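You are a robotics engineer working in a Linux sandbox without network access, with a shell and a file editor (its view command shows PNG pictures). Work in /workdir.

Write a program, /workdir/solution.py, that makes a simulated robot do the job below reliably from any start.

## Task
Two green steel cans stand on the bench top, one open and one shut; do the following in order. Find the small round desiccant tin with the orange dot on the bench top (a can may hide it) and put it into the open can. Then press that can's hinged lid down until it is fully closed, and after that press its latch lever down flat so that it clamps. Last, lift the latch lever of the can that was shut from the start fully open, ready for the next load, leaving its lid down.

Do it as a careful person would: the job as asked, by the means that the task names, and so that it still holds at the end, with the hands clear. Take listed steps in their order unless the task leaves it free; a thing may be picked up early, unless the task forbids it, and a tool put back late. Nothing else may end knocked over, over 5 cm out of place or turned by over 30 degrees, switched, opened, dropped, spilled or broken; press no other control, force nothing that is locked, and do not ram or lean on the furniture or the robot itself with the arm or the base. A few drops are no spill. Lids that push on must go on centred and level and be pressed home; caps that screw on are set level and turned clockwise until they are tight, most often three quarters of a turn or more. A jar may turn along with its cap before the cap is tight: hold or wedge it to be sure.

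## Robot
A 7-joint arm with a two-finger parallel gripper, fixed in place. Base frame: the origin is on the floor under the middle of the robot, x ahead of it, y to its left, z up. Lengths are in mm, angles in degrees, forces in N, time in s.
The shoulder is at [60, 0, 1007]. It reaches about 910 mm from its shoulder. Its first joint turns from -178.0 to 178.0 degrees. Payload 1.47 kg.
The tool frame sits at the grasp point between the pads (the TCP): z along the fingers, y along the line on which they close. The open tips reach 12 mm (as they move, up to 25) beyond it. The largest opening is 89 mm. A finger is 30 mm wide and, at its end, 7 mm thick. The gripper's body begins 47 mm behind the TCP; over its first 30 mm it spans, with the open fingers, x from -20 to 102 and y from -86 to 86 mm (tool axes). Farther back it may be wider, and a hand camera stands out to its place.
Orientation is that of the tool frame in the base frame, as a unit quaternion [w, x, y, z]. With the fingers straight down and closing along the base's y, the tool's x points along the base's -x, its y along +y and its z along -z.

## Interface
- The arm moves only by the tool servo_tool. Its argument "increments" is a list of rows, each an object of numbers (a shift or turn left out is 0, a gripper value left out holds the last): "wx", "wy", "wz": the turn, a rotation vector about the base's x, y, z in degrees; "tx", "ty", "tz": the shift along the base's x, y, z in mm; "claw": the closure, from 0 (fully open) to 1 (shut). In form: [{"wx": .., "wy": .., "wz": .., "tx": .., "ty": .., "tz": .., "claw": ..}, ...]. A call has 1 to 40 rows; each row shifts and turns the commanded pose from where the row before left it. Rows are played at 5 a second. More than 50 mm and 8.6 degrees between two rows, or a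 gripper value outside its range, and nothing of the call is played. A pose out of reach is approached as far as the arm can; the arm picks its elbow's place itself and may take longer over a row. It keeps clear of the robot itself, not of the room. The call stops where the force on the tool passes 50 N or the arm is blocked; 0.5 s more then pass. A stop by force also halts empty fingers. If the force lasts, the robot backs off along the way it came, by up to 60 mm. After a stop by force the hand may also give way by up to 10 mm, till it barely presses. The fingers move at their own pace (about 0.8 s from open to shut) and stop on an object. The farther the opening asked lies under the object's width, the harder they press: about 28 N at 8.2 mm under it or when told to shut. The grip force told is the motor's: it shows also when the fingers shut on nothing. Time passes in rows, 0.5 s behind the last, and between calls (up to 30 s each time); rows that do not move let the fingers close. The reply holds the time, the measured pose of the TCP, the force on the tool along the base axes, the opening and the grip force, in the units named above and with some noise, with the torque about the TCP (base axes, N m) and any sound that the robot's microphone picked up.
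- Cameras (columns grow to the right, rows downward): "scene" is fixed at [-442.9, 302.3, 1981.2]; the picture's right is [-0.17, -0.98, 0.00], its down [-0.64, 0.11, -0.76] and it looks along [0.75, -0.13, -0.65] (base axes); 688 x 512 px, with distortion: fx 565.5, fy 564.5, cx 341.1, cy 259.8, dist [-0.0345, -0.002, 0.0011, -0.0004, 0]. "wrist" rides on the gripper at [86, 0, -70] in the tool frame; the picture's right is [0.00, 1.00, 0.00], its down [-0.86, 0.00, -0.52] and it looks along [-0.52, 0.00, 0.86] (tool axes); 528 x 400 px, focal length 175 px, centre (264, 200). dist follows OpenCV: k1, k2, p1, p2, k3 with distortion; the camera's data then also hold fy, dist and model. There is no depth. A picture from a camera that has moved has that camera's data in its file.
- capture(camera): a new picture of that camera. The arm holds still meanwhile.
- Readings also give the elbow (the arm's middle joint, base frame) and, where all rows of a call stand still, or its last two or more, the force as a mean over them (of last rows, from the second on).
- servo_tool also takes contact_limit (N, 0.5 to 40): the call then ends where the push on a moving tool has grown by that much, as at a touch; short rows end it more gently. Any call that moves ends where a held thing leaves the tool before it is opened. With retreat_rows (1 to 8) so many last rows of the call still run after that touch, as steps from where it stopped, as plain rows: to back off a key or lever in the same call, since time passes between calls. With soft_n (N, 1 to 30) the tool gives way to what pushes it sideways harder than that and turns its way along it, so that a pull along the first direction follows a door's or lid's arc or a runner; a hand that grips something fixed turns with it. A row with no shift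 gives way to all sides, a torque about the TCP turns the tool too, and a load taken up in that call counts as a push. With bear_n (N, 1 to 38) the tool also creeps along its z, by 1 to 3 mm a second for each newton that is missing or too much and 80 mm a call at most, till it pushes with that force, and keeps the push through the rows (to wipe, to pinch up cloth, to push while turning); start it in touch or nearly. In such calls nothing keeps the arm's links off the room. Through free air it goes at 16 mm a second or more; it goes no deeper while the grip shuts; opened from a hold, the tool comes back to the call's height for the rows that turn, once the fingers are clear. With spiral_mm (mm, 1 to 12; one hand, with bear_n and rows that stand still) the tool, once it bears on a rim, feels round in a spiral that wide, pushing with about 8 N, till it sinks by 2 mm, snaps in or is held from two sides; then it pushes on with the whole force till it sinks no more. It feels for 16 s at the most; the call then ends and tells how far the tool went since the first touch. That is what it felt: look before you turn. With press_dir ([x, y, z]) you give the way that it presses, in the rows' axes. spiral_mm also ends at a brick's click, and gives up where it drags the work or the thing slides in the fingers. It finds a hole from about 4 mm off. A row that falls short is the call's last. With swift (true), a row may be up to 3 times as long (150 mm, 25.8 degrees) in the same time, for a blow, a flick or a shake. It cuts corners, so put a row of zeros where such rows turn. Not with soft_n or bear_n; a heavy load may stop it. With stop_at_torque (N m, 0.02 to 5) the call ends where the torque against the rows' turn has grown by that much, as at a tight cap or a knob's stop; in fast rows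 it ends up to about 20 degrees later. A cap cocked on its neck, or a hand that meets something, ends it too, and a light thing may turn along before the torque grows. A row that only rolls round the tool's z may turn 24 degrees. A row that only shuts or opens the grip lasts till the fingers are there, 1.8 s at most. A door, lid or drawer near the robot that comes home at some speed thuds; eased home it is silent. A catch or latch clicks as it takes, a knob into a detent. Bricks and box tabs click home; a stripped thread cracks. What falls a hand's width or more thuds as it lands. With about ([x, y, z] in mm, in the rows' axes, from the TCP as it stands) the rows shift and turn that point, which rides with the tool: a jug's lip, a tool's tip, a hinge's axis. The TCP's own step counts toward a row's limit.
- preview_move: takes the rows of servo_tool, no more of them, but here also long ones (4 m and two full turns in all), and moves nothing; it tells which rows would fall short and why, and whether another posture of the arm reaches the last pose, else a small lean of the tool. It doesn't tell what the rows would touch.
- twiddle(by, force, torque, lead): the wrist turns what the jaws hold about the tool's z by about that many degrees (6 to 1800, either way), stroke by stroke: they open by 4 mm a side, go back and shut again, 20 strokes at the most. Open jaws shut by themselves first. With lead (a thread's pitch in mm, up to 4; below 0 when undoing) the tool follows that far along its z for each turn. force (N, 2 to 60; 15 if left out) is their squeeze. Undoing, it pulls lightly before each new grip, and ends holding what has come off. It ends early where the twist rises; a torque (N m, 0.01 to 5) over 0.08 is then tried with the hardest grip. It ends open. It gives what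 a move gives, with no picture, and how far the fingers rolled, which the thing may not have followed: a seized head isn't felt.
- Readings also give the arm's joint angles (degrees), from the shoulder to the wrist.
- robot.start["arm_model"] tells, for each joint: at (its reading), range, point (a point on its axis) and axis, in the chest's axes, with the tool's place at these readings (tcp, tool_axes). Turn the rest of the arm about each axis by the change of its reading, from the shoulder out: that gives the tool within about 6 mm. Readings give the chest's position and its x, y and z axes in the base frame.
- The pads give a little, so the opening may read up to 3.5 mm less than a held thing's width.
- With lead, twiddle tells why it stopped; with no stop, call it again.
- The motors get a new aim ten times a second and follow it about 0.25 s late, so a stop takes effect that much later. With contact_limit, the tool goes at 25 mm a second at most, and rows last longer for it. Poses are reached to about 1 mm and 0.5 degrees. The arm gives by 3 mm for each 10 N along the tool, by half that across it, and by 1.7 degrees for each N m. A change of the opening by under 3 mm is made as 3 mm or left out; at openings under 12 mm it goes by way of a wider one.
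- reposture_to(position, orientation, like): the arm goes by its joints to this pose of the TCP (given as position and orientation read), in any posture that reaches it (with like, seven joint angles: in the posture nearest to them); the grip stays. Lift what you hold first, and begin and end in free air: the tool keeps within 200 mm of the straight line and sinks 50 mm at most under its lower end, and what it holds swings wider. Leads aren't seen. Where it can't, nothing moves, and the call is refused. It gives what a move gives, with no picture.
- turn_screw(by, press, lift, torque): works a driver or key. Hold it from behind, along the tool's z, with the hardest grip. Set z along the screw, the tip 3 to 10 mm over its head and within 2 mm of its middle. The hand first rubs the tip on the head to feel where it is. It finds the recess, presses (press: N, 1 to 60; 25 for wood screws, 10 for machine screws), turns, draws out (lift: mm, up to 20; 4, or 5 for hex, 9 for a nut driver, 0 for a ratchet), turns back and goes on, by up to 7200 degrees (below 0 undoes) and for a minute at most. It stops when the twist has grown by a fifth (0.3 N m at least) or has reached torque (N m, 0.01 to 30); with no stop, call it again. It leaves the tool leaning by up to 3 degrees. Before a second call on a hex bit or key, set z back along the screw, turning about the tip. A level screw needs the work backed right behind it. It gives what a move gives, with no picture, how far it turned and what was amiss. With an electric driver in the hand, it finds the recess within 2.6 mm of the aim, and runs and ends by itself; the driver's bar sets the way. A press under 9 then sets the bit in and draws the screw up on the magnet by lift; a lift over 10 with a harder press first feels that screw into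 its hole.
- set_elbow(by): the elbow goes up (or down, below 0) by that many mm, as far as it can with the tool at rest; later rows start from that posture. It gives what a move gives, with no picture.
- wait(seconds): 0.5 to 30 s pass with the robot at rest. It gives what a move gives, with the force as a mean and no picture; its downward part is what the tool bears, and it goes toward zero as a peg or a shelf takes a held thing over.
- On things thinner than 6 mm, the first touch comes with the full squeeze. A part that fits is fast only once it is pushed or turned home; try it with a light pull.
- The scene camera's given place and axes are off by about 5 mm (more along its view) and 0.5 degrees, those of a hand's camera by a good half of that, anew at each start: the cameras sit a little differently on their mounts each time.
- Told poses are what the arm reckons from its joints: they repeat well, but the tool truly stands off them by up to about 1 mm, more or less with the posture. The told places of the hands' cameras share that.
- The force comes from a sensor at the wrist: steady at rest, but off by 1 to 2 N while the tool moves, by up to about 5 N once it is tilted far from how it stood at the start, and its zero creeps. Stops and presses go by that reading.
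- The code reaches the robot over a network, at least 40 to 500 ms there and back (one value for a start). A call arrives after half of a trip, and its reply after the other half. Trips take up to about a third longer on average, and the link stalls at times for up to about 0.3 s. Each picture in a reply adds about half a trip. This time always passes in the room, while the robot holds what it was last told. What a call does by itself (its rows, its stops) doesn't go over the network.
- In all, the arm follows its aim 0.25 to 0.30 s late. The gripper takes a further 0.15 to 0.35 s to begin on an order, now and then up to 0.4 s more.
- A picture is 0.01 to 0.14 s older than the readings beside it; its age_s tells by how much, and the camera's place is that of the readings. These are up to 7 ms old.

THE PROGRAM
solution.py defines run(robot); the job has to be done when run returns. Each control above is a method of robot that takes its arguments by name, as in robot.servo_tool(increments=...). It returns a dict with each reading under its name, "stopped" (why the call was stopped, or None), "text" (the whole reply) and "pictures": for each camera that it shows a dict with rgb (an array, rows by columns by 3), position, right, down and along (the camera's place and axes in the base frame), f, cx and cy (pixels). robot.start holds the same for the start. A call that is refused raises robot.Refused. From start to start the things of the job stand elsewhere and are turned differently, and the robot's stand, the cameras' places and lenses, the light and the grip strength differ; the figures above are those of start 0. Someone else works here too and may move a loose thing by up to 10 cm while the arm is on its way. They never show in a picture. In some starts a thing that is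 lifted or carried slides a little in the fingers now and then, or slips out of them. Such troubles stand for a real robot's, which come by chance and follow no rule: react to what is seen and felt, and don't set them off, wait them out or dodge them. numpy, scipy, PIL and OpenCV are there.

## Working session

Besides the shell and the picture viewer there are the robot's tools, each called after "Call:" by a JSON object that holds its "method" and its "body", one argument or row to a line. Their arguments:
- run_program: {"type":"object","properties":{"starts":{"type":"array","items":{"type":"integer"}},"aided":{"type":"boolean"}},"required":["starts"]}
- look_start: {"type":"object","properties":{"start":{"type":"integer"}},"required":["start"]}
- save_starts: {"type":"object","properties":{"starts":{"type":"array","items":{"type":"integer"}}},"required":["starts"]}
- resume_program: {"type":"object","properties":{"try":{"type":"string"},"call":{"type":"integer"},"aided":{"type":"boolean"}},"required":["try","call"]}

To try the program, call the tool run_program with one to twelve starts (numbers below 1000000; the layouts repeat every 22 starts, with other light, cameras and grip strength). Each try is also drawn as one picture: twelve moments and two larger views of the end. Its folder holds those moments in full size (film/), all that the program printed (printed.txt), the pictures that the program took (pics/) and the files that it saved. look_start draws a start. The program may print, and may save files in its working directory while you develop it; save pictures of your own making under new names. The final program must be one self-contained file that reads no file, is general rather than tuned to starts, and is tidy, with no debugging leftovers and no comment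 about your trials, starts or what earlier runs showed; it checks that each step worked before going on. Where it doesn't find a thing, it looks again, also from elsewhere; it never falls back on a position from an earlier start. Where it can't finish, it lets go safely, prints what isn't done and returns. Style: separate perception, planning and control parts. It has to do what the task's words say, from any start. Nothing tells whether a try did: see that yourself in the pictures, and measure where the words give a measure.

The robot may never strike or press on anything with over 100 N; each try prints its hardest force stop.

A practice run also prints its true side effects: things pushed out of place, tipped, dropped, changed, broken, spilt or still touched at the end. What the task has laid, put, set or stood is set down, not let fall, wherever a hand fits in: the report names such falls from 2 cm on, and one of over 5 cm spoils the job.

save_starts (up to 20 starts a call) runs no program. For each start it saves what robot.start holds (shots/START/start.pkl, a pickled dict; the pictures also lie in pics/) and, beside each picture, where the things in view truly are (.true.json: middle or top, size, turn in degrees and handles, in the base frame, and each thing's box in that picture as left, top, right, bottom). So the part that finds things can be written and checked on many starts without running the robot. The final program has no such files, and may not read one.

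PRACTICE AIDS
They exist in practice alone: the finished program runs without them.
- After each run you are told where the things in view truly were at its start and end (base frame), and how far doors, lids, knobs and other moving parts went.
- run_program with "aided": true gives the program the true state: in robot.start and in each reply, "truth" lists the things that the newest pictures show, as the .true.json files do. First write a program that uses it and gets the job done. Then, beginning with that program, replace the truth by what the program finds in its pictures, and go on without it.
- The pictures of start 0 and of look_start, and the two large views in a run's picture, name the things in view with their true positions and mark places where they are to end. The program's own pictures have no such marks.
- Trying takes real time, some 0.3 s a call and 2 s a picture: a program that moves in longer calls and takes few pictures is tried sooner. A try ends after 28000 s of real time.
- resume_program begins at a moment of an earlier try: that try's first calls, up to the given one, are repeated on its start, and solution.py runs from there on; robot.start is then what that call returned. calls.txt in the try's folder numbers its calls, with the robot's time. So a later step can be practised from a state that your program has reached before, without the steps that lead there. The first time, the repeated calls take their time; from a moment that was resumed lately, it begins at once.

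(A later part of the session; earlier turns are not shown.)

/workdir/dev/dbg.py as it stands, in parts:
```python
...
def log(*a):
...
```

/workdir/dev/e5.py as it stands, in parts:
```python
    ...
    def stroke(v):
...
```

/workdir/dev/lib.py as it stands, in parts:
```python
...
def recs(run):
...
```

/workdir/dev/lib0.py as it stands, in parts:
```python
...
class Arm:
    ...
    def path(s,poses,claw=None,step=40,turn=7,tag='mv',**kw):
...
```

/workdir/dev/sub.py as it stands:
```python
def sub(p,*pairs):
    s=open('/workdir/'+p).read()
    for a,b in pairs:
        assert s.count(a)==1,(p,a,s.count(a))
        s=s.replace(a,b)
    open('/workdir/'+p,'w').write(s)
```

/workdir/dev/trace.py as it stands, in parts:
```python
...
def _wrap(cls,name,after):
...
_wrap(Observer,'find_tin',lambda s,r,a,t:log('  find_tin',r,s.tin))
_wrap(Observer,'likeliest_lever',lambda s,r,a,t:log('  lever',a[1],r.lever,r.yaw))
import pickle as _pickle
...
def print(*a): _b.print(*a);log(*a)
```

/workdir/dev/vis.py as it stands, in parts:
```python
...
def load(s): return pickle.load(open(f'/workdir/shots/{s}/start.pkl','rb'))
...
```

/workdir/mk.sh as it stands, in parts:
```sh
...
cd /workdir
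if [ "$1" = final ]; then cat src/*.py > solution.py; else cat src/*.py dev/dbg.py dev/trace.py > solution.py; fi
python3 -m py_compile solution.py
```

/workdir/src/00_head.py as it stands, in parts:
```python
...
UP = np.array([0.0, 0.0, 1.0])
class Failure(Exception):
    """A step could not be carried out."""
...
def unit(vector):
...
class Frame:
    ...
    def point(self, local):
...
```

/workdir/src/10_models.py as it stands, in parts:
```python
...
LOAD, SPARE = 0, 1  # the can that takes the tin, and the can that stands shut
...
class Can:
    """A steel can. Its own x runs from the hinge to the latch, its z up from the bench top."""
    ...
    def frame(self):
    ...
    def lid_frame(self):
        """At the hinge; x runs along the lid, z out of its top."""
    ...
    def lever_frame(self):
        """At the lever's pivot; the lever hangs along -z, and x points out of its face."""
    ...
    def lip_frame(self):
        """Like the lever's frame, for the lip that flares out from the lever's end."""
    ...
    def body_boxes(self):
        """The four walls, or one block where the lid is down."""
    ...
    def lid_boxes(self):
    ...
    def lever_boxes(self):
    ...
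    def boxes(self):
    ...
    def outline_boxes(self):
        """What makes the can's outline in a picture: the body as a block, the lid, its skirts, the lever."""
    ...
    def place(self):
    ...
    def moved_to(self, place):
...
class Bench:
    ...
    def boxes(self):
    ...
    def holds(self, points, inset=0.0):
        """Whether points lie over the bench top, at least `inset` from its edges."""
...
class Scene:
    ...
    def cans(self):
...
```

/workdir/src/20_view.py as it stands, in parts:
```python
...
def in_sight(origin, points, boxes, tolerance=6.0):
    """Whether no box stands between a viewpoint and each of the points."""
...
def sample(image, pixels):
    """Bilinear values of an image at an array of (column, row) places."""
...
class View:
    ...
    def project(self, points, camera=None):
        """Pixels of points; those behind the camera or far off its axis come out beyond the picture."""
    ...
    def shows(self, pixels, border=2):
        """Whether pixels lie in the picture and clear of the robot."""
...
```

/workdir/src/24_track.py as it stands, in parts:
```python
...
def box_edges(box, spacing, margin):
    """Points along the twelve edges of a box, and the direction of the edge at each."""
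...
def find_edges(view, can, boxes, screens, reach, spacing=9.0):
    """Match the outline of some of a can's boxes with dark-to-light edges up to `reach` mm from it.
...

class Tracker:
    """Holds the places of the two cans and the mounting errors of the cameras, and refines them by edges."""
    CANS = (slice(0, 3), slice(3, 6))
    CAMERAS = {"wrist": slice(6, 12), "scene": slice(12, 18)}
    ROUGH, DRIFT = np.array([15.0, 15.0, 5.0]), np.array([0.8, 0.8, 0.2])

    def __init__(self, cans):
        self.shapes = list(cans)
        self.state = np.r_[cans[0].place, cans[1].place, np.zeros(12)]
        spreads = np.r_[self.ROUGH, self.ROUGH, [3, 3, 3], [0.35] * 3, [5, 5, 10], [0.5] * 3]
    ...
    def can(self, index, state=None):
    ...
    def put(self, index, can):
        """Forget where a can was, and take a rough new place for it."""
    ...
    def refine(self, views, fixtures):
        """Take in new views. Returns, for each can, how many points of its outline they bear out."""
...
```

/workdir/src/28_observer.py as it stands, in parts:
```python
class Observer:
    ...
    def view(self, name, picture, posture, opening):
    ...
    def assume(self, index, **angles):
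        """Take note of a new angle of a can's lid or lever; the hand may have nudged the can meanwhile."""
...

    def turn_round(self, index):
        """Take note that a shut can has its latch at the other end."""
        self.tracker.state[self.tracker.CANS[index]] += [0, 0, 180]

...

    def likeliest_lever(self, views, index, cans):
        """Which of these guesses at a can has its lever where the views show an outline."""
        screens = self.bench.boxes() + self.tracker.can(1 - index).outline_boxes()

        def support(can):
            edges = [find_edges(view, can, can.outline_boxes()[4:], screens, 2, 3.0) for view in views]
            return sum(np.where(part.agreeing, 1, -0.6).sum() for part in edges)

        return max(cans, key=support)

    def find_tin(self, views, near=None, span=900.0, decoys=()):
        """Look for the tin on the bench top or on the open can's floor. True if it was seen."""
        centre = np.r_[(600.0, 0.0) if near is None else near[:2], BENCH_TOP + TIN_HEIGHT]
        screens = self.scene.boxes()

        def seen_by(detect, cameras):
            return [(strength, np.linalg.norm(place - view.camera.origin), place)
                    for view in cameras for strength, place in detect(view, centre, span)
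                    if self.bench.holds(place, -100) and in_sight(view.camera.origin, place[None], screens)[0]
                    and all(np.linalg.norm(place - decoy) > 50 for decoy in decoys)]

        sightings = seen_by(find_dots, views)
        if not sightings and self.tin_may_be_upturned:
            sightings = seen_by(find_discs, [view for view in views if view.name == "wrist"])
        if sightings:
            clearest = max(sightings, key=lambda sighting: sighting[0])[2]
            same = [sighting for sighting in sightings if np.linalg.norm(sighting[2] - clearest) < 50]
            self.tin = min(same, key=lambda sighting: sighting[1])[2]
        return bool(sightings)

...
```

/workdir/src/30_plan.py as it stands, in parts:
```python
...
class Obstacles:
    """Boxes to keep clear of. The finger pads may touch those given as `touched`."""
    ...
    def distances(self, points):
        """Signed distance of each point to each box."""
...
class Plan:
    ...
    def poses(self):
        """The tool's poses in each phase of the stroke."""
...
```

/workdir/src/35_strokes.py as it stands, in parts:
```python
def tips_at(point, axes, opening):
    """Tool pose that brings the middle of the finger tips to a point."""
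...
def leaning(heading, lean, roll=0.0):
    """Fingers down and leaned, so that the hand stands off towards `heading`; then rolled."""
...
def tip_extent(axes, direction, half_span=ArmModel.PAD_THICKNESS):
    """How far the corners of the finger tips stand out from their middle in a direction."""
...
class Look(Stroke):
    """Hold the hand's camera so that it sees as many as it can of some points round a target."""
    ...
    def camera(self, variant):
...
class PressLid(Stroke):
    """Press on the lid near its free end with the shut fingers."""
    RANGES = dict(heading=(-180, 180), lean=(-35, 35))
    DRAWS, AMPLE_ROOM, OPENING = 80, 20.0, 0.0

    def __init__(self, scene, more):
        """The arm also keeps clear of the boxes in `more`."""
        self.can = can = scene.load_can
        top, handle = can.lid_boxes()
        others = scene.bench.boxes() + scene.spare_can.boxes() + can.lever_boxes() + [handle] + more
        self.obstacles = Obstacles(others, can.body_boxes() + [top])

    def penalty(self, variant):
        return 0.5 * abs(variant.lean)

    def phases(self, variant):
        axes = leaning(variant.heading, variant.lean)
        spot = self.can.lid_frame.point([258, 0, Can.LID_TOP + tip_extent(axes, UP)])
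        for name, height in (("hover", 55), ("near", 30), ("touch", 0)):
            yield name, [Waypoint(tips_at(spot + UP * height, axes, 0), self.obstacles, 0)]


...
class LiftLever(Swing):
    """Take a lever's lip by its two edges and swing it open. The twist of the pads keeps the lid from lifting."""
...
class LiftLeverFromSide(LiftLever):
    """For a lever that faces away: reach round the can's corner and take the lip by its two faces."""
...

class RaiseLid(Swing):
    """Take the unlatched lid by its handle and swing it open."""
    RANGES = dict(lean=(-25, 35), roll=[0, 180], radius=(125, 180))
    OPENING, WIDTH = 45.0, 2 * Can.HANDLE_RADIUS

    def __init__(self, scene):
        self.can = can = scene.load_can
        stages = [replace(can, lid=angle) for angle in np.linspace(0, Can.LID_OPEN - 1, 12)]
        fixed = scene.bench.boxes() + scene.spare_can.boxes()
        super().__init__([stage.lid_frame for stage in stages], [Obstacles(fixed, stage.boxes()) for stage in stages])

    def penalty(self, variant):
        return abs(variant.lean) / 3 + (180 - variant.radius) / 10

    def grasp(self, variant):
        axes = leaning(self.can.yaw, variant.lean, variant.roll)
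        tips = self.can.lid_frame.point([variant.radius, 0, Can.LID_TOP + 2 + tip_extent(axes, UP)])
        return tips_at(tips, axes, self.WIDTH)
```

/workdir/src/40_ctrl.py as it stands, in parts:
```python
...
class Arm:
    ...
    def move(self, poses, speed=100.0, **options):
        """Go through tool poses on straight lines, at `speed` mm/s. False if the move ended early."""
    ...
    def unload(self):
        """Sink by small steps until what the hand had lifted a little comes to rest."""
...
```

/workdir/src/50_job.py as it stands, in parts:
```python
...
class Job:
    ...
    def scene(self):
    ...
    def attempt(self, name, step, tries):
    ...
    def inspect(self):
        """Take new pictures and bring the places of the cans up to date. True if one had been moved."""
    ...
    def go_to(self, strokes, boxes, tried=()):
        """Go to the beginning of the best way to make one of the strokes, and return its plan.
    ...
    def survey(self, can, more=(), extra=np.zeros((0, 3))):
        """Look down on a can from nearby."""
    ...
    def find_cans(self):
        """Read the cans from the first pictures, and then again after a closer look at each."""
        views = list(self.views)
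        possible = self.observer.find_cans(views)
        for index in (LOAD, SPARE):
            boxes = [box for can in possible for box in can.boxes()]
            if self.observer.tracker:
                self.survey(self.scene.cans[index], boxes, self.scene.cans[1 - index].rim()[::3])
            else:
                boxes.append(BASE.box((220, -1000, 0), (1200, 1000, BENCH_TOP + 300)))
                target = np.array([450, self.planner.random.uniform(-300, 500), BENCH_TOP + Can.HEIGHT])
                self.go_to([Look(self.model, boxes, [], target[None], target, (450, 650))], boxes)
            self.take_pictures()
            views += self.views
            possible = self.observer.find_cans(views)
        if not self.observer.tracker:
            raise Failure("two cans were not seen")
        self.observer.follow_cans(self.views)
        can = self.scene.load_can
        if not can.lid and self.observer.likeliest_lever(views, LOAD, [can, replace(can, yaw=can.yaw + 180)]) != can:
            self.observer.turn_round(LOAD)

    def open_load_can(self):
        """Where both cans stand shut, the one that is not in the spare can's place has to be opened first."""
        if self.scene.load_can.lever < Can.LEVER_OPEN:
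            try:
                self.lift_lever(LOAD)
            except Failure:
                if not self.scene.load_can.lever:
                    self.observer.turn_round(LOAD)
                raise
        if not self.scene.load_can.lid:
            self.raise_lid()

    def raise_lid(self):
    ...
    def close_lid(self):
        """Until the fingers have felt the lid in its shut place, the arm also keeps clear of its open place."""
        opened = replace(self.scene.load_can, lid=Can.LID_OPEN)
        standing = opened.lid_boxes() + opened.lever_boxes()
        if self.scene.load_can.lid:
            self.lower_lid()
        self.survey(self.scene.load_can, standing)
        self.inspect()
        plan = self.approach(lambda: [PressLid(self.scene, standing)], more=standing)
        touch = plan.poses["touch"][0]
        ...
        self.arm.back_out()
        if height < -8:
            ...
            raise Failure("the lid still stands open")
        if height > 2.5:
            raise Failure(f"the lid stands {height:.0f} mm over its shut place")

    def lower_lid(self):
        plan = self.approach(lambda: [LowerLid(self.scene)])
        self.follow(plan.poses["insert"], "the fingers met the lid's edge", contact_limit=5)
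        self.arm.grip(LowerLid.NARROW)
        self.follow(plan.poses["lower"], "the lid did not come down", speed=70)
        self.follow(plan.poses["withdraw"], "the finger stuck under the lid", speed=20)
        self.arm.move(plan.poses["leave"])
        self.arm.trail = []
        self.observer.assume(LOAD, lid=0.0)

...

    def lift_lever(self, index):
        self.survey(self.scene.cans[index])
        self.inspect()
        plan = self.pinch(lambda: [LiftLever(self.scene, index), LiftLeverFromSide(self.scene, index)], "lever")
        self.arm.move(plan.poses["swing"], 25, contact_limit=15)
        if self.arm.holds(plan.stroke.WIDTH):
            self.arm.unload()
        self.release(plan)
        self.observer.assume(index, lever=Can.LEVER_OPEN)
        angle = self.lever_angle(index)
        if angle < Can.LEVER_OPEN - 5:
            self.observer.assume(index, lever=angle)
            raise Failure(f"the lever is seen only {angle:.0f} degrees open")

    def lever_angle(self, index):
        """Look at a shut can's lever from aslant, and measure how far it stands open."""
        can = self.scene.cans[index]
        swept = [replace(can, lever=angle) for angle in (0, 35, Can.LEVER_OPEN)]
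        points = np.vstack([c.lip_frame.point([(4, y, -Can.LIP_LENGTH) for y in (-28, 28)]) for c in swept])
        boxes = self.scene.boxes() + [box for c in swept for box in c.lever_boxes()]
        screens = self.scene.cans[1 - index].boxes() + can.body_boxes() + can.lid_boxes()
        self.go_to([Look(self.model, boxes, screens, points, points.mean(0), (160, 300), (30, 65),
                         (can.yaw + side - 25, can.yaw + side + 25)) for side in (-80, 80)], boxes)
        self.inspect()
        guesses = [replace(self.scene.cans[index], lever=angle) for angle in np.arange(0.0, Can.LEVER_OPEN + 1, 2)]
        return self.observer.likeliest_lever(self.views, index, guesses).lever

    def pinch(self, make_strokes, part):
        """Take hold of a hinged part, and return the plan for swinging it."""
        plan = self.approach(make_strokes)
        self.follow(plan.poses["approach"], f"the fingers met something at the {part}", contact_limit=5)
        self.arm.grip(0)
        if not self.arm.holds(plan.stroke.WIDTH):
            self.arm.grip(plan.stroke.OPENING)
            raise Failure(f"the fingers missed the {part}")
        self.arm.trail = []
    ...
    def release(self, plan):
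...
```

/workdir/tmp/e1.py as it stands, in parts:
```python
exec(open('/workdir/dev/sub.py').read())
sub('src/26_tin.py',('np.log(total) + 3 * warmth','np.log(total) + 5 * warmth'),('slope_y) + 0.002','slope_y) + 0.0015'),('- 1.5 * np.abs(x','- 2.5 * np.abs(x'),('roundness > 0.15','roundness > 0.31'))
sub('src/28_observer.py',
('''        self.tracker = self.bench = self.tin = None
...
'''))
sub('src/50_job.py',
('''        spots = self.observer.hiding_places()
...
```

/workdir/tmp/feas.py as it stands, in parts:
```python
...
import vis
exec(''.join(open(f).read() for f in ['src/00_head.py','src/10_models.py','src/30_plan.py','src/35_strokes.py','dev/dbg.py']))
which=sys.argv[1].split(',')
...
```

View /workdir/tmp/a.png

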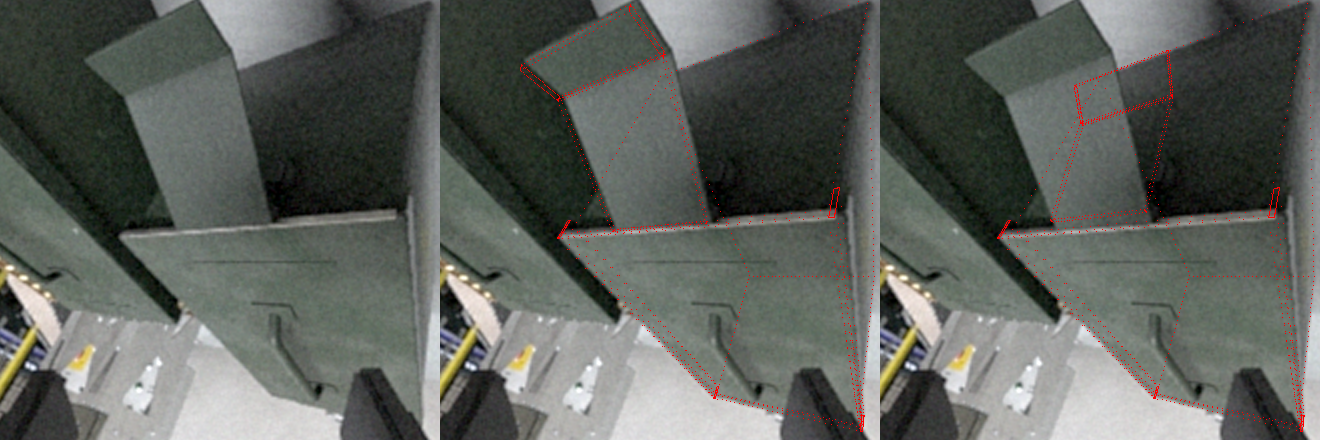

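```bash
cd /workdir && cat > tmp/lev.py <<'EOF'
def lever_evidence(view, can, screens):
    """How well a view bears out the edges of a can's lever, be it lighter or darker than its ground."""
    b = Can.LEVER_HALF_WIDTH
    root, bend = (can.lever_frame.point([(Can.LEVER_FACE, y, z) for y in (-b, b)]) for z in (-8, Can.LEVER_BEND))
    end = can.lip_frame.point([(0, y, -Can.LIP_LENGTH) for y in (-b, b)])
    sides = [(root[0], bend[0], 3), (root[1], bend[1], 3), (bend[0], end[0], 1), (bend[1], end[1], 1),
             (*bend, 3), (*end, 3)]
    pieces = np.vstack([np.linspace(a, b, 6 * count + 2)[1:-1].reshape(count, 6, 3) for a, b, count in sides])
    pixels = view.project(pieces)
    shown = view.shows(pixels) & in_sight(view.camera.origin, pieces, screens + can.body_boxes() + can.lid_boxes(), 3)
    pieces, pixels = pieces[shown.all(1)], pixels[shown.all(1)]
    runs = pixels[:, -1] - pixels[:, 0]
    across = 1.2 * unit(runs + 1e-9)[:, None, ::-1] * [1, -1]
    shifts = np.stack(np.meshgrid(*[np.linspace(-SH, SH, NS)] * 2, [0.0]), -1).reshape(-1, 1, 1, 3)
    places = view.project(pieces + shifts)
    one, other = sample(view.grey, places + across), sample(view.grey, places - across)
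    steps = (one - other) / (one + other + K0)
    clarity = np.tanh(np.maximum(np.abs(steps.mean(-1)) - KS * steps.std(-1), 0) / K1)
    return float(((clarity - K2) * np.minimum(np.linalg.norm(runs, axis=1) / 10, 1)).sum(1).max())
SH,NS,K0,K1,K2,KS=2.5,5,0.2,0.04,0.35,0.5
EOF
cat > tmp/levdata.py <<'EOF'
exec(open('dev/lib.py').read())
import re,os
D=[]
for run in sorted(os.listdir('runs')):
    if not os.path.exists(f'runs/{run}/rec.pkl') or int(run[:3])<20: continue
    L=[l for l in open(f'runs/{run}/trace.txt')]
    k=-1;want={}
    for i,l in enumerate(L):
        if l.startswith('  follow'): k+=1;nxt=L[i+1] if i+1<len(L) else ''
        else: continue
        if nxt.startswith('  lever 1'): want[k]=(1,70,'look')
        elif nxt.startswith('  lever 0') and k>0: want[k]=(0,70,'look')
        elif 'plans' in nxt and 'LiftLever' in nxt and not any(w[0]==1 for w in want.values()) and not run.endswith(('t3','t113','t25')): want[k]=(1,0,'survey')
        elif 'plans' in nxt and 'PressLid' in nxt and '121' not in run: want[k]=(0,46,'survey')
    if not want: continue
    try: R=list(recs(run))
    except Exception as e: print(run,e);continue
    for k,(idx,ang,kind) in want.items():
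        o,V,_=R[k];o.tracker.refine(V,o.bench.boxes())
        for v in V:
            v.camera=o.tracker.camera(v);v.grey=v.grey.astype(np.float16);v.paint=v.darkness=v.rgb=None
        D.append((run,k,idx,ang,kind,V,o.scene))
print(len(D));pickle.dump(D,open('tmp/levdata.pkl','wb'))
EOF
time python3 tmp/levdata.py
```

```text
81
real	0m39.238s
user	0m36.456s
sys	0m0.890s
```

```bash
cd /workdir && cat > tmp/levtest.py <<'EOF'
exec(open('dev/lib.py').read());exec(open('tmp/lev.py').read())
D=pickle.load(open('tmp/levdata.pkl','rb'))
for d in D:
    for v in d[5]: v.grey=v.grey.astype(np.float32)
A=np.arange(0,71,2.)
def ev(verbose):
    M=[]
    for run,k,idx,ang,kind,V,sc in D:
        scr=sc.bench.boxes()+sc.cans[1-idx].outline_boxes()
        S=np.array([[lever_evidence(v,replace(sc.cans[idx],lever=a),scr) for a in A] for v in V[:1]]).sum(0)
        near=np.abs(A-ang)<=5;m=S[near].max()-S[~near].max();M.append((kind,ang,m))
        if verbose and (m<1.5 ): print(run,k,idx,ang,kind,'best',A[S.argmax()],'%.1f margin %.1f'%(S.max(),m))
    for key in(('look',70),('survey',0),('survey',46)):
        m=np.array([x[2] for x in M if x[:2]==key]);print(key,len(m),np.percentile(m,[0,10,50]).round(1),end=' ')
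    print()
ev(True)
EOF
time python3 tmp/levtest.py
```

```text
021_start18 6 0 46 survey best 46.0 5.3 margin 1.4
021_start3 10 0 46 survey best 46.0 3.2 margin 0.8
021_start3 15 1 70 look best 62.0 7.1 margin -0.3
023_start11 6 0 46 survey best 62.0 6.0 margin -5.1
023_start11 11 1 70 look best 64.0 9.0 margin -0.1
023_start12 8 0 46 survey best 50.0 3.6 margin 0.2
023_start12 11 1 0 survey best 4.0 3.9 margin 0.0
023_start12 13 1 70 look best 68.0 6.1 margin 0.1
023_start35 11 1 0 survey best 20.0 1.7 margin -1.7
023_start7 9 1 0 survey best 12.0 2.6 margin -1.1
023_start7 11 1 70 look best 70.0 6.6 margin 0.7
029_start110 9 1 0 survey best 2.0 3.9 margin 0.6
029_start110 11 1 70 look best 70.0 7.9 margin 1.3
029_start111 6 0 46 survey best 50.0 4.8 margin 1.4
029_start112 10 0 46 survey best 46.0 2.9 margin 0.4
029_start112 15 1 70 look best 70.0 8.1 margin 0.4
029_start113 3 0 70 look best 70.0 6.5 margin 1.2
029_start113 11 0 46 survey best 48.0 4.6 margin 1.3
029_start113 16 1 70 look best 70.0 5.3 margin 0.3
029_start114 14 0 46 survey best 50.0 7.5 margin 0.5
029_start114 17 1 0 survey best 8.0 2.4 margin -0.5
029_start115 6 0 46 survey best 50.0 6.0 margin 1.2
029_start115 9 1 0 survey best 18.0 1.8 margin -1.8
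029_start115 11 1 70 look best 68.0 8.6 margin 0.0
029_start116 6 0 46 survey best 46.0 4.1 margin 0.7
029_start116 9 1 0 survey best 4.0 4.8 margin 0.6
029_start117 6 0 46 survey best 46.0 4.5 margin 0.7
029_start117 9 1 0 survey best 14.0 2.3 margin -2.1
029_start118 6 0 46 survey best 44.0 5.4 margin 1.5
029_start118 9 1 0 survey best 10.0 4.1 margin -2.3
029_start118 11 1 70 look best 68.0 7.9 margin 1.5
029_start119 8 0 46 survey best 42.0 2.8 margin 0.0
029_start119 11 1 0 survey best 4.0 5.0 margin 1.3
029_start120 6 0 46 survey best 46.0 4.2 margin 1.1
029_start120 16 1 70 look best 70.0 6.7 margin 0.6
031_start122 8 0 46 survey best 44.0 6.4 margin 0.2
031_start122 13 1 70 look best 66.0 7.7 margin 0.7
031_start123 9 1 0 survey best 2.0 3.5 margin 0.3
031_start123 11 1 70 look best 66.0 7.6 margin 0.1
031_start124 6 0 46 survey best 32.0 4.0 margin -0.3
031_start124 9 1 0 survey best 4.0 3.9 margin 0.3
031_start124 11 1 70 look best 60.0 7.8 margin -0.3
031_start125 6 0 46 survey best 28.0 2.9 margin -0.3
031_start125 11 1 70 look best 70.0 6.3 margin 0.5
031_start127 6 0 46 survey best 46.0 4.8 margin 1.0
031_start127 9 1 0 survey best 0.0 4.3 margin 1.0
031_start127 11 1 70 look best 70.0 8.1 margin 0.5
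031_start128 7 0 46 survey best 42.0 3.3 margin 0.3
031_start128 10 1 0 survey best 4.0 3.4 margin 1.1
031_start128 12 1 70 look best 66.0 7.1 margin 1.4
031_start129 6 0 46 survey best 50.0 6.0 margin 0.7
031_start130 9 1 0 survey best 8.0 2.3 margin -0.8
031_start130 11 1 70 look best 66.0 7.3 margin 0.6
031_start131 6 0 46 survey best 46.0 2.9 margin 0.5
031_start131 11 1 70 look best 70.0 7.2 margin 0.6
('look', 70) 29 [-0.3  0.   0.7] ('survey', 0) 25 [-2.3 -1.8  1. ] ('survey', 46) 27 [-5.1 -0.1  0.8] 
real	0m5.751s
user	0m5.638s
sys	0m0.155s
```

```bash
cd /workdir && cat > tmp/lev.py <<'EOF'
def lever_evidence(view, can, screens):
    """How well a view bears out the edges of a can's lever, be it lighter or darker than its ground."""
    b = Can.LEVER_HALF_WIDTH
    root, bend = (can.lever_frame.point([(Can.LEVER_FACE-FO, y, z) for y in (-b, b)]) for z in (-8, Can.LEVER_BEND))
    end = can.lip_frame.point([(0, y, -Can.LIP_LENGTH) for y in (-b, b)])
    sides = [(root[0], bend[0], 3), (root[1], bend[1], 3), (bend[0], end[0], 1), (bend[1], end[1], 1),
             (*bend, 3), (*end, 3)]
    pieces = np.vstack([np.linspace(a, b, 6 * count + 2)[1:-1].reshape(count, 6, 3) for a, b, count in sides])
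    pixels = view.project(pieces)
    shown = view.shows(pixels) & in_sight(view.camera.origin, pieces, screens + can.body_boxes() + can.lid_boxes(), 3)
    pixels = pixels[shown.all(1)]
    runs = pixels[:, -1] - pixels[:, 0]
    across, offsets = unit(runs + 1e-9)[:, None, None, ::-1] * [1, -1], np.arange(-8, 8.1, 0.5)
    profiles = sample(view.grey, pixels[:, :, None] + offsets[:, None] * across)
    steps = (profiles[..., 4:] - profiles[..., :-4]) / (profiles[..., 4:] + profiles[..., :-4] + K0)
    clarity = np.maximum(np.abs(steps.mean(1)) - KS * steps.std(1), 0)
    peaks = np.tanh(clarity / K1) * (clarity == ndimage.maximum_filter1d(clarity, 5))
    slop = S0 + S1 * view.focal[0] / np.linalg.norm(bend[0] - view.camera.origin)
    nearness = np.exp(-0.5 * (offsets[2:-2] / slop) ** 2)
    return float(((peaks * nearness).max(1) - K2) @ np.minimum(np.linalg.norm(runs, axis=1) / 10, 1))
FO,S0,S1,K0,K1,K2,KS=1,0.5,1.5,0.2,0.04,0.25,0.5
EOF
cat >> tmp/levtest.py <<'EOF'
base=dict(FO=FO,S0=S0,S1=S1,K0=K0,K1=K1,K2=K2,KS=KS)
for k,vals in dict(FO=(0,2.5),S1=(0.8,2.5),K1=(0.02,0.07),K2=(0.12,0.4),KS=(0.2,1.0)).items():
    for x in vals:
        globals().update(base);globals()[k]=x;print(k,x,end=' ');ev(False)
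EOF
sed -i 's/(m<1.5 )/(m<0.3 )/' tmp/levtest.py; time python3 tmp/levtest.py
```

```text
023_start11 6 0 46 survey best 62.0 6.9 margin -6.9
023_start35 11 1 0 survey best 18.0 0.9 margin -0.9
023_start7 9 1 0 survey best 12.0 2.3 margin -0.9
029_start112 10 0 46 survey best 62.0 1.9 margin -0.1
029_start115 9 1 0 survey best 18.0 0.7 margin -0.7
029_start117 9 1 0 survey best 16.0 1.7 margin -1.5
031_start123 9 1 0 survey best 2.0 1.8 margin 0.0
031_start124 11 1 70 look best 64.0 8.1 margin -0.1
031_start127 9 1 0 survey best 2.0 2.9 margin 0.3
031_start128 7 0 46 survey best 58.0 2.3 margin -0.2
031_start128 10 1 0 survey best 4.0 1.7 margin 0.1
031_start130 9 1 0 survey best 8.0 1.2 margin -0.4
('look', 70) 29 [-0.1  0.9  3.5] ('survey', 0) 25 [-1.5 -0.8  1.7] ('survey', 46) 27 [-6.9  0.6  2. ] 
FO 0 ('look', 70) 29 [-0.4  0.3  2.7] ('survey', 0) 25 [-1.6 -0.7  1.7] ('survey', 46) 27 [-5.5  0.2  1.5] 
FO 2.5 ('look', 70) 29 [0.3 2.  4.2] ('survey', 0) 25 [-1.4 -0.7  0.6] ('survey', 46) 27 [-5.5  0.6  2.2] 
S1 0.8 ('look', 70) 29 [-0.2  0.9  4.5] ('survey', 0) 25 [-1.3 -0.5  1.4] ('survey', 46) 27 [-6.3  0.5  1.6] 
S1 2.5 ('look', 70) 29 [0.  0.6 2. ] ('survey', 0) 25 [-1.9 -1.2  2. ] ('survey', 46) 27 [-7.3  0.5  1.9] 
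K1 0.02 ('look', 70) 29 [-0.2  0.8  3.2] ('survey', 0) 25 [-1.6 -1.   1.5] ('survey', 46) 27 [-6.   0.5  1.7] 
K1 0.07 ('look', 70) 29 [-0.1  0.9  3.6] ('survey', 0) 25 [-1.3 -0.7  1.7] ('survey', 46) 27 [-6.9  0.6  2. ] 
K2 0.12 ('look', 70) 29 [-0.1  0.9  3.5] ('survey', 0) 25 [-2.2 -1.5  1.7] ('survey', 46) 27 [-7.   0.6  2. ] 
K2 0.4 ('look', 70) 29 [-0.1  0.9  3.4] ('survey', 0) 25 [-0.9 -0.4  1.7] ('survey', 46) 27 [-6.6  0.5  1.6] 
KS 0.2 ('look', 70) 29 [-0.3  0.7  3.4] ('survey', 0) 25 [-1.5 -0.9  1.7] ('survey', 46) 27 [-7.1  0.6  1.8] 
KS 1.0 ('look', 70) 29 [-0.3  0.9  3.4] ('survey', 0) 25 [-1.3 -0.8  1.7] ('survey', 46) 27 [-7.2  0.5  2.1] 
real	0m47.910s
user	0m47.025s
sys	0m0.120s
```

```bash
cd /workdir && sed -i 's/^FO,S0.*/FO,S0,S1,K0,K1,K2,KS=2.2,0.5,1.2,0.2,0.04,0.35,0.5/' tmp/lev.py && cat > tmp/levtest2.py <<'EOF'
exec(open('dev/lib.py').read());exec(open('tmp/lev.py').read())
import os
def old(o,V,index,can):
    screens = o.bench.boxes() + o.tracker.can(1 - index).outline_boxes()
    return sum(np.where(e.agreeing,1,-.6).sum() for e in [find_edges(v, can, can.outline_boxes()[4:], screens, 2, 3.0) for v in V])
def new(o,V,index,can):
    screens = o.bench.boxes() + o.tracker.can(1 - index).outline_boxes()
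    return sum(lever_evidence(v,can,screens) for v in V)
for run in sorted(os.listdir('runs')):
    if run[:3] not in('029','031') and not run.endswith('start3'): continue
    if not os.path.exists(f'runs/{run}/rec.pkl'): continue
    G=recs(run);o,V,_=next(G);o.tracker.refine(V,o.bench.boxes())
    try: V=V+next(G)[1]
    except StopIteration: continue
    for v in V: v.camera=o.tracker.camera(v)
    for idx in(0,1):
        c=o.scene.cans[idx]
        if c.lid or c.lever: continue
        t=replace(c,yaw=c.yaw+180)
        print(run[9:],idx,'old %.0f new %.1f'%(old(o,V,idx,c)-old(o,V,idx,t),new(o,V,idx,c)-new(o,V,idx,t)),end=' | ')
EOF
python3 tmp/levtest2.py
```

```text
3 0 old -39 new -2.9 | 3 1 old 78 new 1.8 | 110 1 old 287 new 10.9 | 111 1 old 210 new 8.7 | 112 1 old 229 new 8.5 | 113 0 old -36 new -0.6 | 113 1 old 132 new 4.7 | 114 1 old 100 new 7.1 | 115 1 old 183 new 8.7 | 116 1 old 69 new 3.3 | 117 1 old 107 new 7.8 | 118 1 old 148 new 9.5 | 119 1 old 140 new 9.6 | 120 1 old 92 new 3.7 | 121 1 old 184 new 9.9 | 122 1 old 148 new 7.4 | 123 1 old 158 new 7.3 | 124 1 old 123 new 6.8 | 125 1 old 208 new 10.9 | 126 1 old 112 new 7.7 | 127 1 old 164 new 6.5 | 128 1 old 41 new 10.4 | 129 1 old 181 new 8.3 | 130 1 old 71 new 4.0 | 131 1 old 218 new 13.4 | 
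```

```bash
cd /workdir && python3 - <<'EOF'
exec(open('dev/sub.py').read())
sub('src/24_track.py',
('''class Tracker:
''','''def lever_evidence(view, can, screens):
    """How well a view bears out the edges of a can's lever, be it lighter or darker than its ground."""
    ends = (-Can.LEVER_HALF_WIDTH, Can.LEVER_HALF_WIDTH)
    root, bend = (can.lever_frame.point([(4.3, y, z) for y in ends]) for z in (-8, Can.LEVER_BEND))
    tip = can.lip_frame.point([(0, y, -Can.LIP_LENGTH) for y in ends])
    sides = [(root[0], bend[0], 3), (root[1], bend[1], 3), (bend[0], tip[0], 1), (bend[1], tip[1], 1),
             (*bend, 3), (*tip, 3)]
    pieces = np.vstack([np.linspace(a, b, 6 * count + 2)[1:-1].reshape(count, 6, 3) for a, b, count in sides])
    pixels = view.project(pieces)
    shown = view.shows(pixels) & in_sight(view.camera.origin, pieces, screens + can.body_boxes() + can.lid_boxes(), 3)
    pixels = pixels[shown.all(1)]
    runs, offsets = pixels[:, -1] - pixels[:, 0], np.arange(-8, 8.1, 0.5)
    across = unit(runs + 1e-9)[:, None, None, ::-1] * [1, -1]
    profiles = sample(view.grey, pixels[:, :, None] + offsets[:, None] * across)
    steps = (profiles[..., 4:] - profiles[..., :-4]) / (profiles[..., 4:] + profiles[..., :-4] + 0.2)
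    clarity = np.maximum(np.abs(steps.mean(1)) - 0.5 * steps.std(1), 0)
    peaks = np.tanh(clarity / 0.04) * (clarity == ndimage.maximum_filter1d(clarity, 5))
    slop = 0.5 + 1.2 * view.focal[0] / np.linalg.norm(bend[0] - view.camera.origin)
    matches = (peaks * np.exp(-0.5 * (offsets[2:-2] / slop) ** 2)).max(1)
    return float((matches - 0.35) @ np.minimum(np.linalg.norm(runs, axis=1) / 10, 1))


class Tracker:
'''))
s=open('src/28_observer.py').read()
a=s.index('    def likeliest_lever');b=s.index('    def find_tin')
s=s[:a]+'''    def find_latch_end(self, views, index):
        """Turn a shut can round if the views show the outline of a lever rather at its other end."""
        can, screens = self.tracker.can(index), self.bench.boxes() + self.tracker.can(1 - index).outline_boxes()

        def support(guess):
            edges = [find_edges(view, guess, guess.outline_boxes()[4:], screens, 2, 3.0) for view in views]
            return sum(np.where(part.agreeing, 1, -0.6).sum() for part in edges)

        if support(replace(can, yaw=can.yaw + 180)) > support(can):
            self.turn_round(index)

    def lever_angle(self, view, index):
        """How far a view shows a shut can's lever to stand open; a lever that lies flat hardly shows."""
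        can, screens = self.tracker.can(index), self.bench.boxes() + self.tracker.can(1 - index).outline_boxes()
        angles = np.arange(0.0, Can.LEVER_OPEN + 1, 2)
        evidence = [lever_evidence(view, replace(can, lever=angle), screens) for angle in angles]
        return float(angles[np.argmax(evidence)]) if max(evidence) > 2 else 0.0

'''+s[b:]
open('src/28_observer.py','w').write(s)
sub('src/28_observer.py',
('''    def turn_round(self, index):''','''    def assume_place(self, index, can):
        """Take note that the hand has moved a can to about this place."""
        self.tracker.put(index, self.tracker.can(index).moved_to(can.place))

    def turn_round(self, index):'''))
s=open('src/35_strokes.py').read()
a=s.index('class RaiseLid')
s=s[:a]+'''class ByHandle(Swing):
    """Take the load can's unlatched lid by its handle, and lead the can through some stages."""
    RANGES = dict(lean=(-25, 35), roll=[0, 180], radius=(125, 180))
    OPENING, WIDTH = 45.0, 2 * Can.HANDLE_RADIUS

    def __init__(self, scene, stages):
        self.stages = stages
        fixed = scene.bench.boxes() + scene.spare_can.boxes()
        super().__init__([stage.lid_frame for stage in stages], [Obstacles(fixed, stage.boxes()) for stage in stages])

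    def penalty(self, variant):
        return abs(variant.lean) / 3 + (180 - variant.radius) / 10

    def grasp(self, variant):
        can = self.stages[0]
        axes = leaning(can.yaw, variant.lean, variant.roll)
        tips = can.lid_frame.point([variant.radius, 0, Can.LID_TOP + 2 + tip_extent(axes, UP)])
        return tips_at(tips, axes, self.WIDTH)


class RaiseLid(ByHandle):
    """Swing the lid open."""

    def __init__(self, scene):
        super().__init__(scene, [replace(scene.load_can, lid=angle) for angle in np.linspace(0, Can.LID_OPEN - 1, 12)])


class DrawBack(ByHandle):
    """Where the open lever has landed on the other can: draw the can back a little, and let the lid down."""
    CLEAR, FARTHEST = 9.0, 36.0

    def __init__(self, scene, ajar):
        can, back = replace(scene.load_can, lid=ajar), self.clear_place(scene)
        super().__init__(scene, [can, replace(back, lid=ajar), replace(back, lid=0.5)])

    @classmethod
    def clear_place(cls, scene):
        """The load can, drawn back as far as its open lever needs to pass the other can."""
        can, other = replace(scene.load_can, lid=0.0, lever=Can.LEVER_OPEN), Obstacles(scene.spare_can.boxes())
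        lever = np.vstack([box_edges(box, 3.0, 0.0)[0] for box in can.lever_boxes()])
        shifts = -np.arange(0, cls.FARTHEST, 2)[:, None] * can.frame.axes[:, 0]
        clear = [shift for shift in shifts if other.distances(lever + shift).min() > cls.CLEAR]
        return can.moved_to(can.place + (clear[0] if clear else shifts[-1]))


'''
open('src/35_strokes.py','w').write(s)
sub('src/35_strokes.py',
('''    DRAWS, AMPLE_ROOM, OPENING = 80, 20.0, 0.0
''','''    DRAWS, AMPLE_ROOM, OPENING, RADIUS = 80, 20.0, 0.0, 258.0
'''),
('point([258, 0,','point([self.RADIUS, 0,'))
s=open('src/50_job.py').read()
a=s.index('    def lift_lever');b=s.index('    def pinch')
s=s[:a]+'''    def lift_lever(self, index):
        """The picture has the last word; it is given more leeway where the hand felt the lever all the way."""
        swung = self.attempt("swinging the lever", lambda: self.swing_lever(index), 1)
        angle = self.see_lever(index)
        lifted = angle > Can.LEVER_OPEN - (11 if swung else 1)
        self.observer.assume(index, lever=Can.LEVER_OPEN if lifted else angle)
        if not lifted:
            raise Failure(f"the lever is seen only {angle:.0f} degrees open")

    def swing_lever(self, index):
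        self.survey(self.scene.cans[index])
        self.inspect()
        plan = self.pinch(lambda: [LiftLever(self.scene, index), LiftLeverFromSide(self.scene, index)], "lever")
        swung = self.arm.move(plan.poses["swing"], 25, contact_limit=15)
        held = self.arm.holds(plan.stroke.WIDTH)
        if held:
            self.arm.unload()
        self.release(plan)
        self.observer.assume(index, lever=Can.LEVER_OPEN)
        if not (swung and held):
            raise Failure("the lever did not follow all the way")

    def see_lever(self, index):
        """Look at a shut can's lever from aslant, and measure how far it stands open."""
        can = self.scene.cans[index]
        swept = [replace(can, lever=angle) for angle in (0, 35, Can.LEVER_OPEN)]
        points = np.vstack([c.lip_frame.point([(4, y, -Can.LIP_LENGTH) for y in (-28, 28)]) for c in swept])
        boxes = self.scene.boxes() + [box for c in swept for box in c.lever_boxes()]
        screens = self.scene.cans[1 - index].boxes() + can.body_boxes() + can.lid_boxes()
        self.go_to([Look(self.model, boxes, screens, points, points.mean(0), (160, 300), (30, 65),
                         (can.yaw + side - 25, can.yaw + side + 25)) for side in (-80, 80)], boxes)
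        self.inspect()
        return self.observer.lever_angle(self.views[0], index)

'''+s[b:]
open('src/50_job.py','w').write(s)
sub('src/50_job.py',
('''        can = self.scene.load_can
        if not can.lid and self.observer.likeliest_lever(views, LOAD, [can, replace(can, yaw=can.yaw + 180)]) != can:
            self.observer.turn_round(LOAD)
''','''        if not self.scene.load_can.lid:
            self.observer.find_latch_end(views, LOAD)
'''),
('''        if height > 2.5:
            raise Failure(f"the lid stands {height:.0f} mm over its shut place")
''','''        if height > 2.5:
            self.free_lever(np.degrees(height / PressLid.RADIUS))
            raise Failure(f"the lid stood {height:.0f} mm over its shut place")

    def free_lever(self, ajar):
        """Make room for the open lever, if it is so near the other can that it may be what keeps the lid ajar."""
        if np.linalg.norm(DrawBack.clear_place(self.scene).place - self.scene.load_can.place) > 3:
            plan = self.pinch(lambda: [DrawBack(self.scene, ajar)], "lid's handle")
            self.arm.move(plan.poses["swing"], 15, contact_limit=20)
            self.release(plan)
            self.observer.assume_place(LOAD, plan.stroke.stages[-1])
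'''))
sub('dev/trace.py',("_wrap(Observer,'likeliest_lever',lambda s,r,a,t:log('  lever',a[1],r.lever,r.yaw))","_wrap(Observer,'lever_angle',lambda s,r,a,t:log('  lever',a[1],r))"))
EOF
./mk.sh; awk 'length>120 {print FILENAME": "FNR": "length}' src/*.py
```

```text
(no output)
```

Call:
{"method": "run_program", "body": {
  "starts": [121,128,143]
}}

```text
start 121: the program ran to its end; ended at 210 s after 113 calls; force stops 0; side effects: none; picture: runs/032_start121/film.png
truly, at the start (base frame, mm): orange-dot desiccant tin middle [667.0, -129.0, 887.0], turned 36.0 degrees; waiting unmarked steel can top [410.0, 279.0, 883.0], turned 13.0 degrees; can lid middle [454.0, 93.0, 1209.0], turned to 103.0 degrees (shut 0.0, open 103.0); can latch middle [461.0, 62.0, 1401.0], turned to 70.0 degrees (shut 0.0, open 70.0); can latch middle [220.0, 502.0, 1022.0], turned to -0.0 degrees (shut 0.0, open 70.0); waiting unmarked steel can middle [409.0, 283.0, 971.0], turned 13.0 degrees
truly, at the end (base frame, mm): can lid middle [411.0, 279.0, 1066.0], turned to -0.0 degrees (shut 0.0, open 103.0); can latch middle [376.0, 433.0, 1022.0], turned to -0.0 degrees (shut 0.0, open 70.0); can latch middle [193.0, 477.0, 1054.0], turned to 70.0 degrees (shut 0.0, open 70.0); can lid middle [330.0, 615.0, 1066.0], turned to -0.0 degrees (shut 0.0, open 103.0); lot 2210 steel can middle [329.0, 613.0, 971.0], turned 135.0 degrees; waiting unmarked steel can middle [411.0, 282.0, 971.0], turned 13.0 degrees
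truly, parts that move: can lid turns from 0 (shut) to 103 (open) degrees: 103 at the start, 103 to 103 on the way, 103 at the end; can latch turns from 0 (shut) to 70 (open) degrees: 70 at the start, 70 to 70 on the way, 70 at the end; can latch turns from 0 (shut) to 70 (open) degrees: -0 at the start, -0 to -0 on the way, -0 at the end; can lid turns from 0 (shut) to 103 (open) degrees: 103 at the start, 5.8 to 103 on the way, 5.8 at the end; can lid turns from 0 (shut) to 103 (open) degrees: -0 at the start, -0 to -0 on the way, -0 at the end; right bench drawer slides from 0 (shut) to 360 (open) mm: 0 at the start, 0 to 0 on the way, 0 at the end; can latch turns from 0 (shut) to 70 (open) degrees: 70 at the start, 70 to 70 on the way, 70 at the end; can latch turns from 0 (shut) to 70 (open) degrees: 68.4 at the start, 68.4 to 68.4 on the way, 68.4 at the end
While putting the tin into the open can: the fingers missed the tin
The job is done.
refused 0

start 128: the program ran to its end; ended at 228 s after 114 calls; force stops 0; side effects: none; picture: runs/032_start128/film.png
truly, at the start (base frame, mm): orange-dot desiccant tin middle [773.0, -21.0, 887.0], turned -115.0 degrees; waiting unmarked steel can top [440.0, 317.0, 883.0], turned -48.0 degrees; can lid middle [298.0, 190.0, 1209.0], turned to 103.0 degrees (shut 0.0, open 103.0); can latch middle [274.0, 169.0, 1401.0], turned to 70.0 degrees (shut 0.0, open 70.0); can latch middle [326.0, 467.0, 1022.0], turned to -0.0 degrees (shut 0.0, open 70.0); waiting unmarked steel can middle [443.0, 320.0, 971.0], turned -48.0 degrees
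truly, at the end (base frame, mm): can lid middle [441.0, 318.0, 1066.0], turned to -0.0 degrees (shut 0.0, open 103.0); can latch middle [559.0, 423.0, 1022.0], turned to -0.0 degrees (shut 0.0, open 70.0); can latch middle [299.0, 439.0, 1054.0], turned to 69.9 degrees (shut 0.0, open 70.0); can lid middle [436.0, 577.0, 1066.0], turned to -0.0 degrees (shut 0.0, open 103.0); waiting unmarked steel can middle [443.0, 320.0, 971.0], turned -48.0 degrees; lot 2210 steel can middle [434.0, 575.0, 971.0], turned 135.0 degrees; bench scale tare button middle [206.0, 800.0, 944.0], slid to -0.0 (shut 0.0, open 2.0)
truly, parts that move: can lid turns from 0 (shut) to 103 (open) degrees: 103 at the start, -0 to 103 on the way, -0 at the end; can latch turns from 0 (shut) to 70 (open) degrees: 70 at the start, 70 to 70 on the way, 70 at the end; can latch turns from 0 (shut) to 70 (open) degrees: -0 at the start, -0 to 0.1 on the way, 0.1 at the end; can lid turns from 0 (shut) to 103 (open) degrees: 103 at the start, -0 to 103 on the way, -0 at the end; can lid turns from 0 (shut) to 103 (open) degrees: -0 at the start, -0 to -0 on the way, -0 at the end; bench scale tare button slides from 0 (shut) to 2 (open) mm: -0 at the start, -0 to -0 on the way, -0 at the end; right bench drawer slides from 0 (shut) to 360 (open) mm: 0 at the start, 0 to 0 on the way, 0 at the end; can latch turns from 0 (shut) to 70 (open) degrees: 68.9 at the start, 68.9 to 68.9 on the way, 68.9 at the end
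The job is done.
refused 1

start 143: the program ran to its end; ended at 270 s after 129 calls; force stops 0; side effects: none; picture: runs/032_start143/film.png
truly, at the start (base frame, mm): orange-dot desiccant tin middle [667.0, -129.0, 887.0], turned 36.0 degrees; waiting unmarked steel can top [410.0, 279.0, 883.0], turned 13.0 degrees; can lid middle [454.0, 93.0, 1209.0], turned to 103.0 degrees (shut 0.0, open 103.0); can latch middle [461.0, 62.0, 1401.0], turned to 70.0 degrees (shut 0.0, open 70.0); can latch middle [220.0, 502.0, 1022.0], turned to -0.0 degrees (shut 0.0, open 70.0); waiting unmarked steel can middle [409.0, 283.0, 971.0], turned 13.0 degrees
truly, at the end (base frame, mm): can lid middle [414.0, 265.0, 1066.0], turned to -0.0 degrees (shut 0.0, open 103.0); can latch middle [379.0, 419.0, 1022.0], turned to -0.0 degrees (shut 0.0, open 70.0); can latch middle [194.0, 476.0, 1054.0], turned to 69.8 degrees (shut 0.0, open 70.0); can lid middle [331.0, 614.0, 1066.0], turned to -0.0 degrees (shut 0.0, open 103.0); lot 2210 steel can middle [329.0, 612.0, 971.0], turned 135.0 degrees; waiting unmarked steel can middle [414.0, 268.0, 971.0], turned 13.0 degrees
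truly, parts that move: can lid turns from 0 (shut) to 103 (open) degrees: 103 at the start, 103 to 103 on the way, 103 at the end; can latch turns from 0 (shut) to 70 (open) degrees: 70 at the start, 70 to 70 on the way, 70 at the end; can latch turns from 0 (shut) to 70 (open) degrees: -0 at the start, -0 to 0.1 on the way, 0.1 at the end; can lid turns from 0 (shut) to 103 (open) degrees: 103 at the start, 2.5 to 103 on the way, 2.5 at the end; can lid turns from 0 (shut) to 103 (open) degrees: -0 at the start, -0 to 0.2 on the way, -0 at the end; right bench drawer slides from 0 (shut) to 360 (open) mm: 0 at the start, 0 to 0 on the way, 0 at the end; can latch turns from 0 (shut) to 70 (open) degrees: 68.7 at the start, 68.7 to 68.7 on the way, 68.7 at the end; can latch turns from 0 (shut) to 70 (open) degrees: 70 at the start, 70 to 70 on the way, 70 at the end
While closing that can's lid: the lid stood 12 mm over its shut place
The job is done.
refused 0
```

```bash
cd /workdir && for r in 031_start122 031_start126 032_start121; do grep -B8 -A3 "^While" runs/$r/trace.txt | grep -v "follow\|adjust\|plans" | cut -c1-110; echo; done; grep -A28 "^While" runs/032_start143/trace.txt | head -0; grep -B12 "^While" runs/032_start143/trace.txt | cut -c1-170
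```

```text
#21 repos t40 [816.5  23.3 973.3] F [ 0.5 -0.7 -0.4] op 72.0 0.0 q [-26, 55, 54, 57, -41, 61, -2]  dq 3  []
  find_tin True [841.8  32.1 894. ]
#24 servo t43 [815.2  25.2 973.6] F [ 0.5 -0.8 -0.1] op 72.0 0.0 q [-24, 55, 52, 56, -41, 63, 2]   []
#25 servo t47 [840.1  31.9 907.7] F [ 0.3 -0.8 -0.2] op 72.0 0.1 q [-19, 63, 48, 49, -43, 59, 1]   []
#26 servo t49 [840.   32.  907.8] F [ 0.6 -0.8  0.3] op 0.0 21.0 q [-19, 63, 48, 49, -43, 59, 1]   []
#27 servo t50 [839.7  31.9 908. ] F [ 0.4 -0.7 -0.1] op 71.7 0.0 q [-19, 63, 48, 49, -43, 59, 1]   []
While putting the tin into the open can: the fingers missed the tin
#28 servo t52 [815.   25.2 973.6] F [ 0.5 -0.7 -0.4] op 71.7 0.1 q [-24, 54, 50, 56, -39, 62, 1]   []
  find_tin True [783.4  70.6 894. ]

#18 repos t34 [ 689.1 -111.4  971.1] F [0.2 0.1 0.3] op 72.2 0.2 q [120, -49, -116, 78, -15, 68, -72]  dq 3  [
  find_tin True [703.7 -73.7 894. ]
#21 servo t37 [ 690.4 -109.3  970.9] F [0.  0.1 0. ] op 72.2 0.1 q [120, -49, -116, 77, -16, 69, -73]   []
#22 servo t40 [702.5 -78.1 909.5] F [ 0.1  0.2 -0.1] op 72.2 0.1 q [123, -53, -118, 82, -19, 60, -70]   []
#23 servo t42 [701.8 -78.3 909.8] F [ 0.1  0.3 -0.1] op 0.0 22.2 q [123, -53, -118, 83, -19, 60, -70]   []
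#24 servo t44 [701.8 -78.3 909.8] F [0.1 0.3 0. ] op 72.5 0.1 q [123, -53, -118, 83, -19, 60, -70]   []
While putting the tin into the open can: the fingers missed the tin
#25 servo t47 [ 689.6 -108.9  970.6] F [0.1 0.2 0.1] op 72.5 0.0 q [120, -49, -116, 78, -16, 69, -72]   []
  find_tin True [785.7 -80.4 894. ]

#18 repos t37 [ 663.  -130.9  974.5] F [ 0.2 -0.1 -0.1] op 72.0 0.0 q [130, -44, -118, 74, -38, 84, 68]  dq 2 
  find_tin True [ 667.3 -128.6  894. ]
#21 servo t40 [ 666.8 -128.8  975.4] F [ 0.2 -0.2  0. ] op 72.0 0.0 q [131, -45, -118, 72, -39, 84, 69]   []
#22 servo t43 [ 667.1 -128.6  905. ] F [0.  0.2 0.1] op 72.0 0.1 q [129, -48, -120, 80, -42, 76, 71]   []
#23 servo t45 [ 667.1 -128.4  905. ] F [-0.1  0.1  0.1] op 0.0 22.8 q [129, -48, -120, 80, -42, 75, 71]   []
#24 servo t47 [ 667.1 -128.4  905. ] F [-0.1  0.1  0.1] op 71.5 0.0 q [129, -48, -120, 80, -42, 75, 71]   []
While putting the tin into the open can: the fingers missed the tin
#25 servo t49 [ 666.9 -129.1  973.8] F [ 0.1 -0.1  0. ] op 71.5 0.0 q [130, -46, -117, 72, -40, 84, 69]   []
  find_tin True [ 717.1 -156.8  894. ]

#76 servo t163 [ 385.1  387.  1145.9] F [-0.6 -0.5 -0.1] op 0.0 22.5 q [35, 9, 18, 77, -3, 95, -40]   []
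  plans 660 0.5s DrawBack lean=-15 roll=180 radiu=180 room 12.9 score 64 [28, -8, 4, 98, 15, 86, -72]
#77 servo t165 [ 385.3  386.8 1146.1] F [-0.6 -0.5  0. ] op 45.4 0.1 q [35, 9, 18, 76, -3, 95, -40]   []
#78 repos t167 [ 407.6  289.3 1155. ] F [-0.8 -0.3  0.1] op 45.4 0.1 q [23, -9, 8, 98, 16, 86, -72]  dq 5  []
  follow 2.0s  [411.4 283.4 102.4] lid 0 +-0.8 [ 330.8  615.4 -134.8] lid 0 +-1.1 cam [ 0.5  2.8 -0.7]
  adjust DrawBack lean=-16 roll=180 radiu=180 room 13.0 score 67 [23, -8, 8, 98, 16, 86, -72]
#81 servo t171 [ 409.1  291.8 1155. ] F [-1.1 -0.6  0.6] op 45.4 0.0 q [23, -8, 8, 98, 16, 86, -72]   []
#82 servo t174 [ 406.5  305.2 1107.3] F [-0.8 -0.6  0.3] op 45.4 0.1 q [24, -9, 9, 106, 17, 77, -72]   []
#83 servo t176 [ 405.   305.  1106.5] F [-3.6 -0.6  0.4] op 8.3 27.9 q [24, -9, 9, 106, 17, 78, -73]   []
#84 servo t179 [ 408.6  290.8 1098.8] F [-3.6  2.5 -0.7] op 8.3 28.5 q [23, -9, 9, 107, 15, 78, -73]   []
#85 servo t181 [ 408.6  290.8 1098.7] F [-0.4 -0.4 -0.4] op 44.6 0.0 q [23, -9, 9, 107, 15, 78, -73]   []
#86 servo t182 [ 413.1  280.4 1134. ] F [-0.5 -0.4 -0.4] op 44.6 0.0 q [22, -9, 8, 101, 15, 84, -73]   []
While closing that can's lid: the lid stood 12 mm over its shut place
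```

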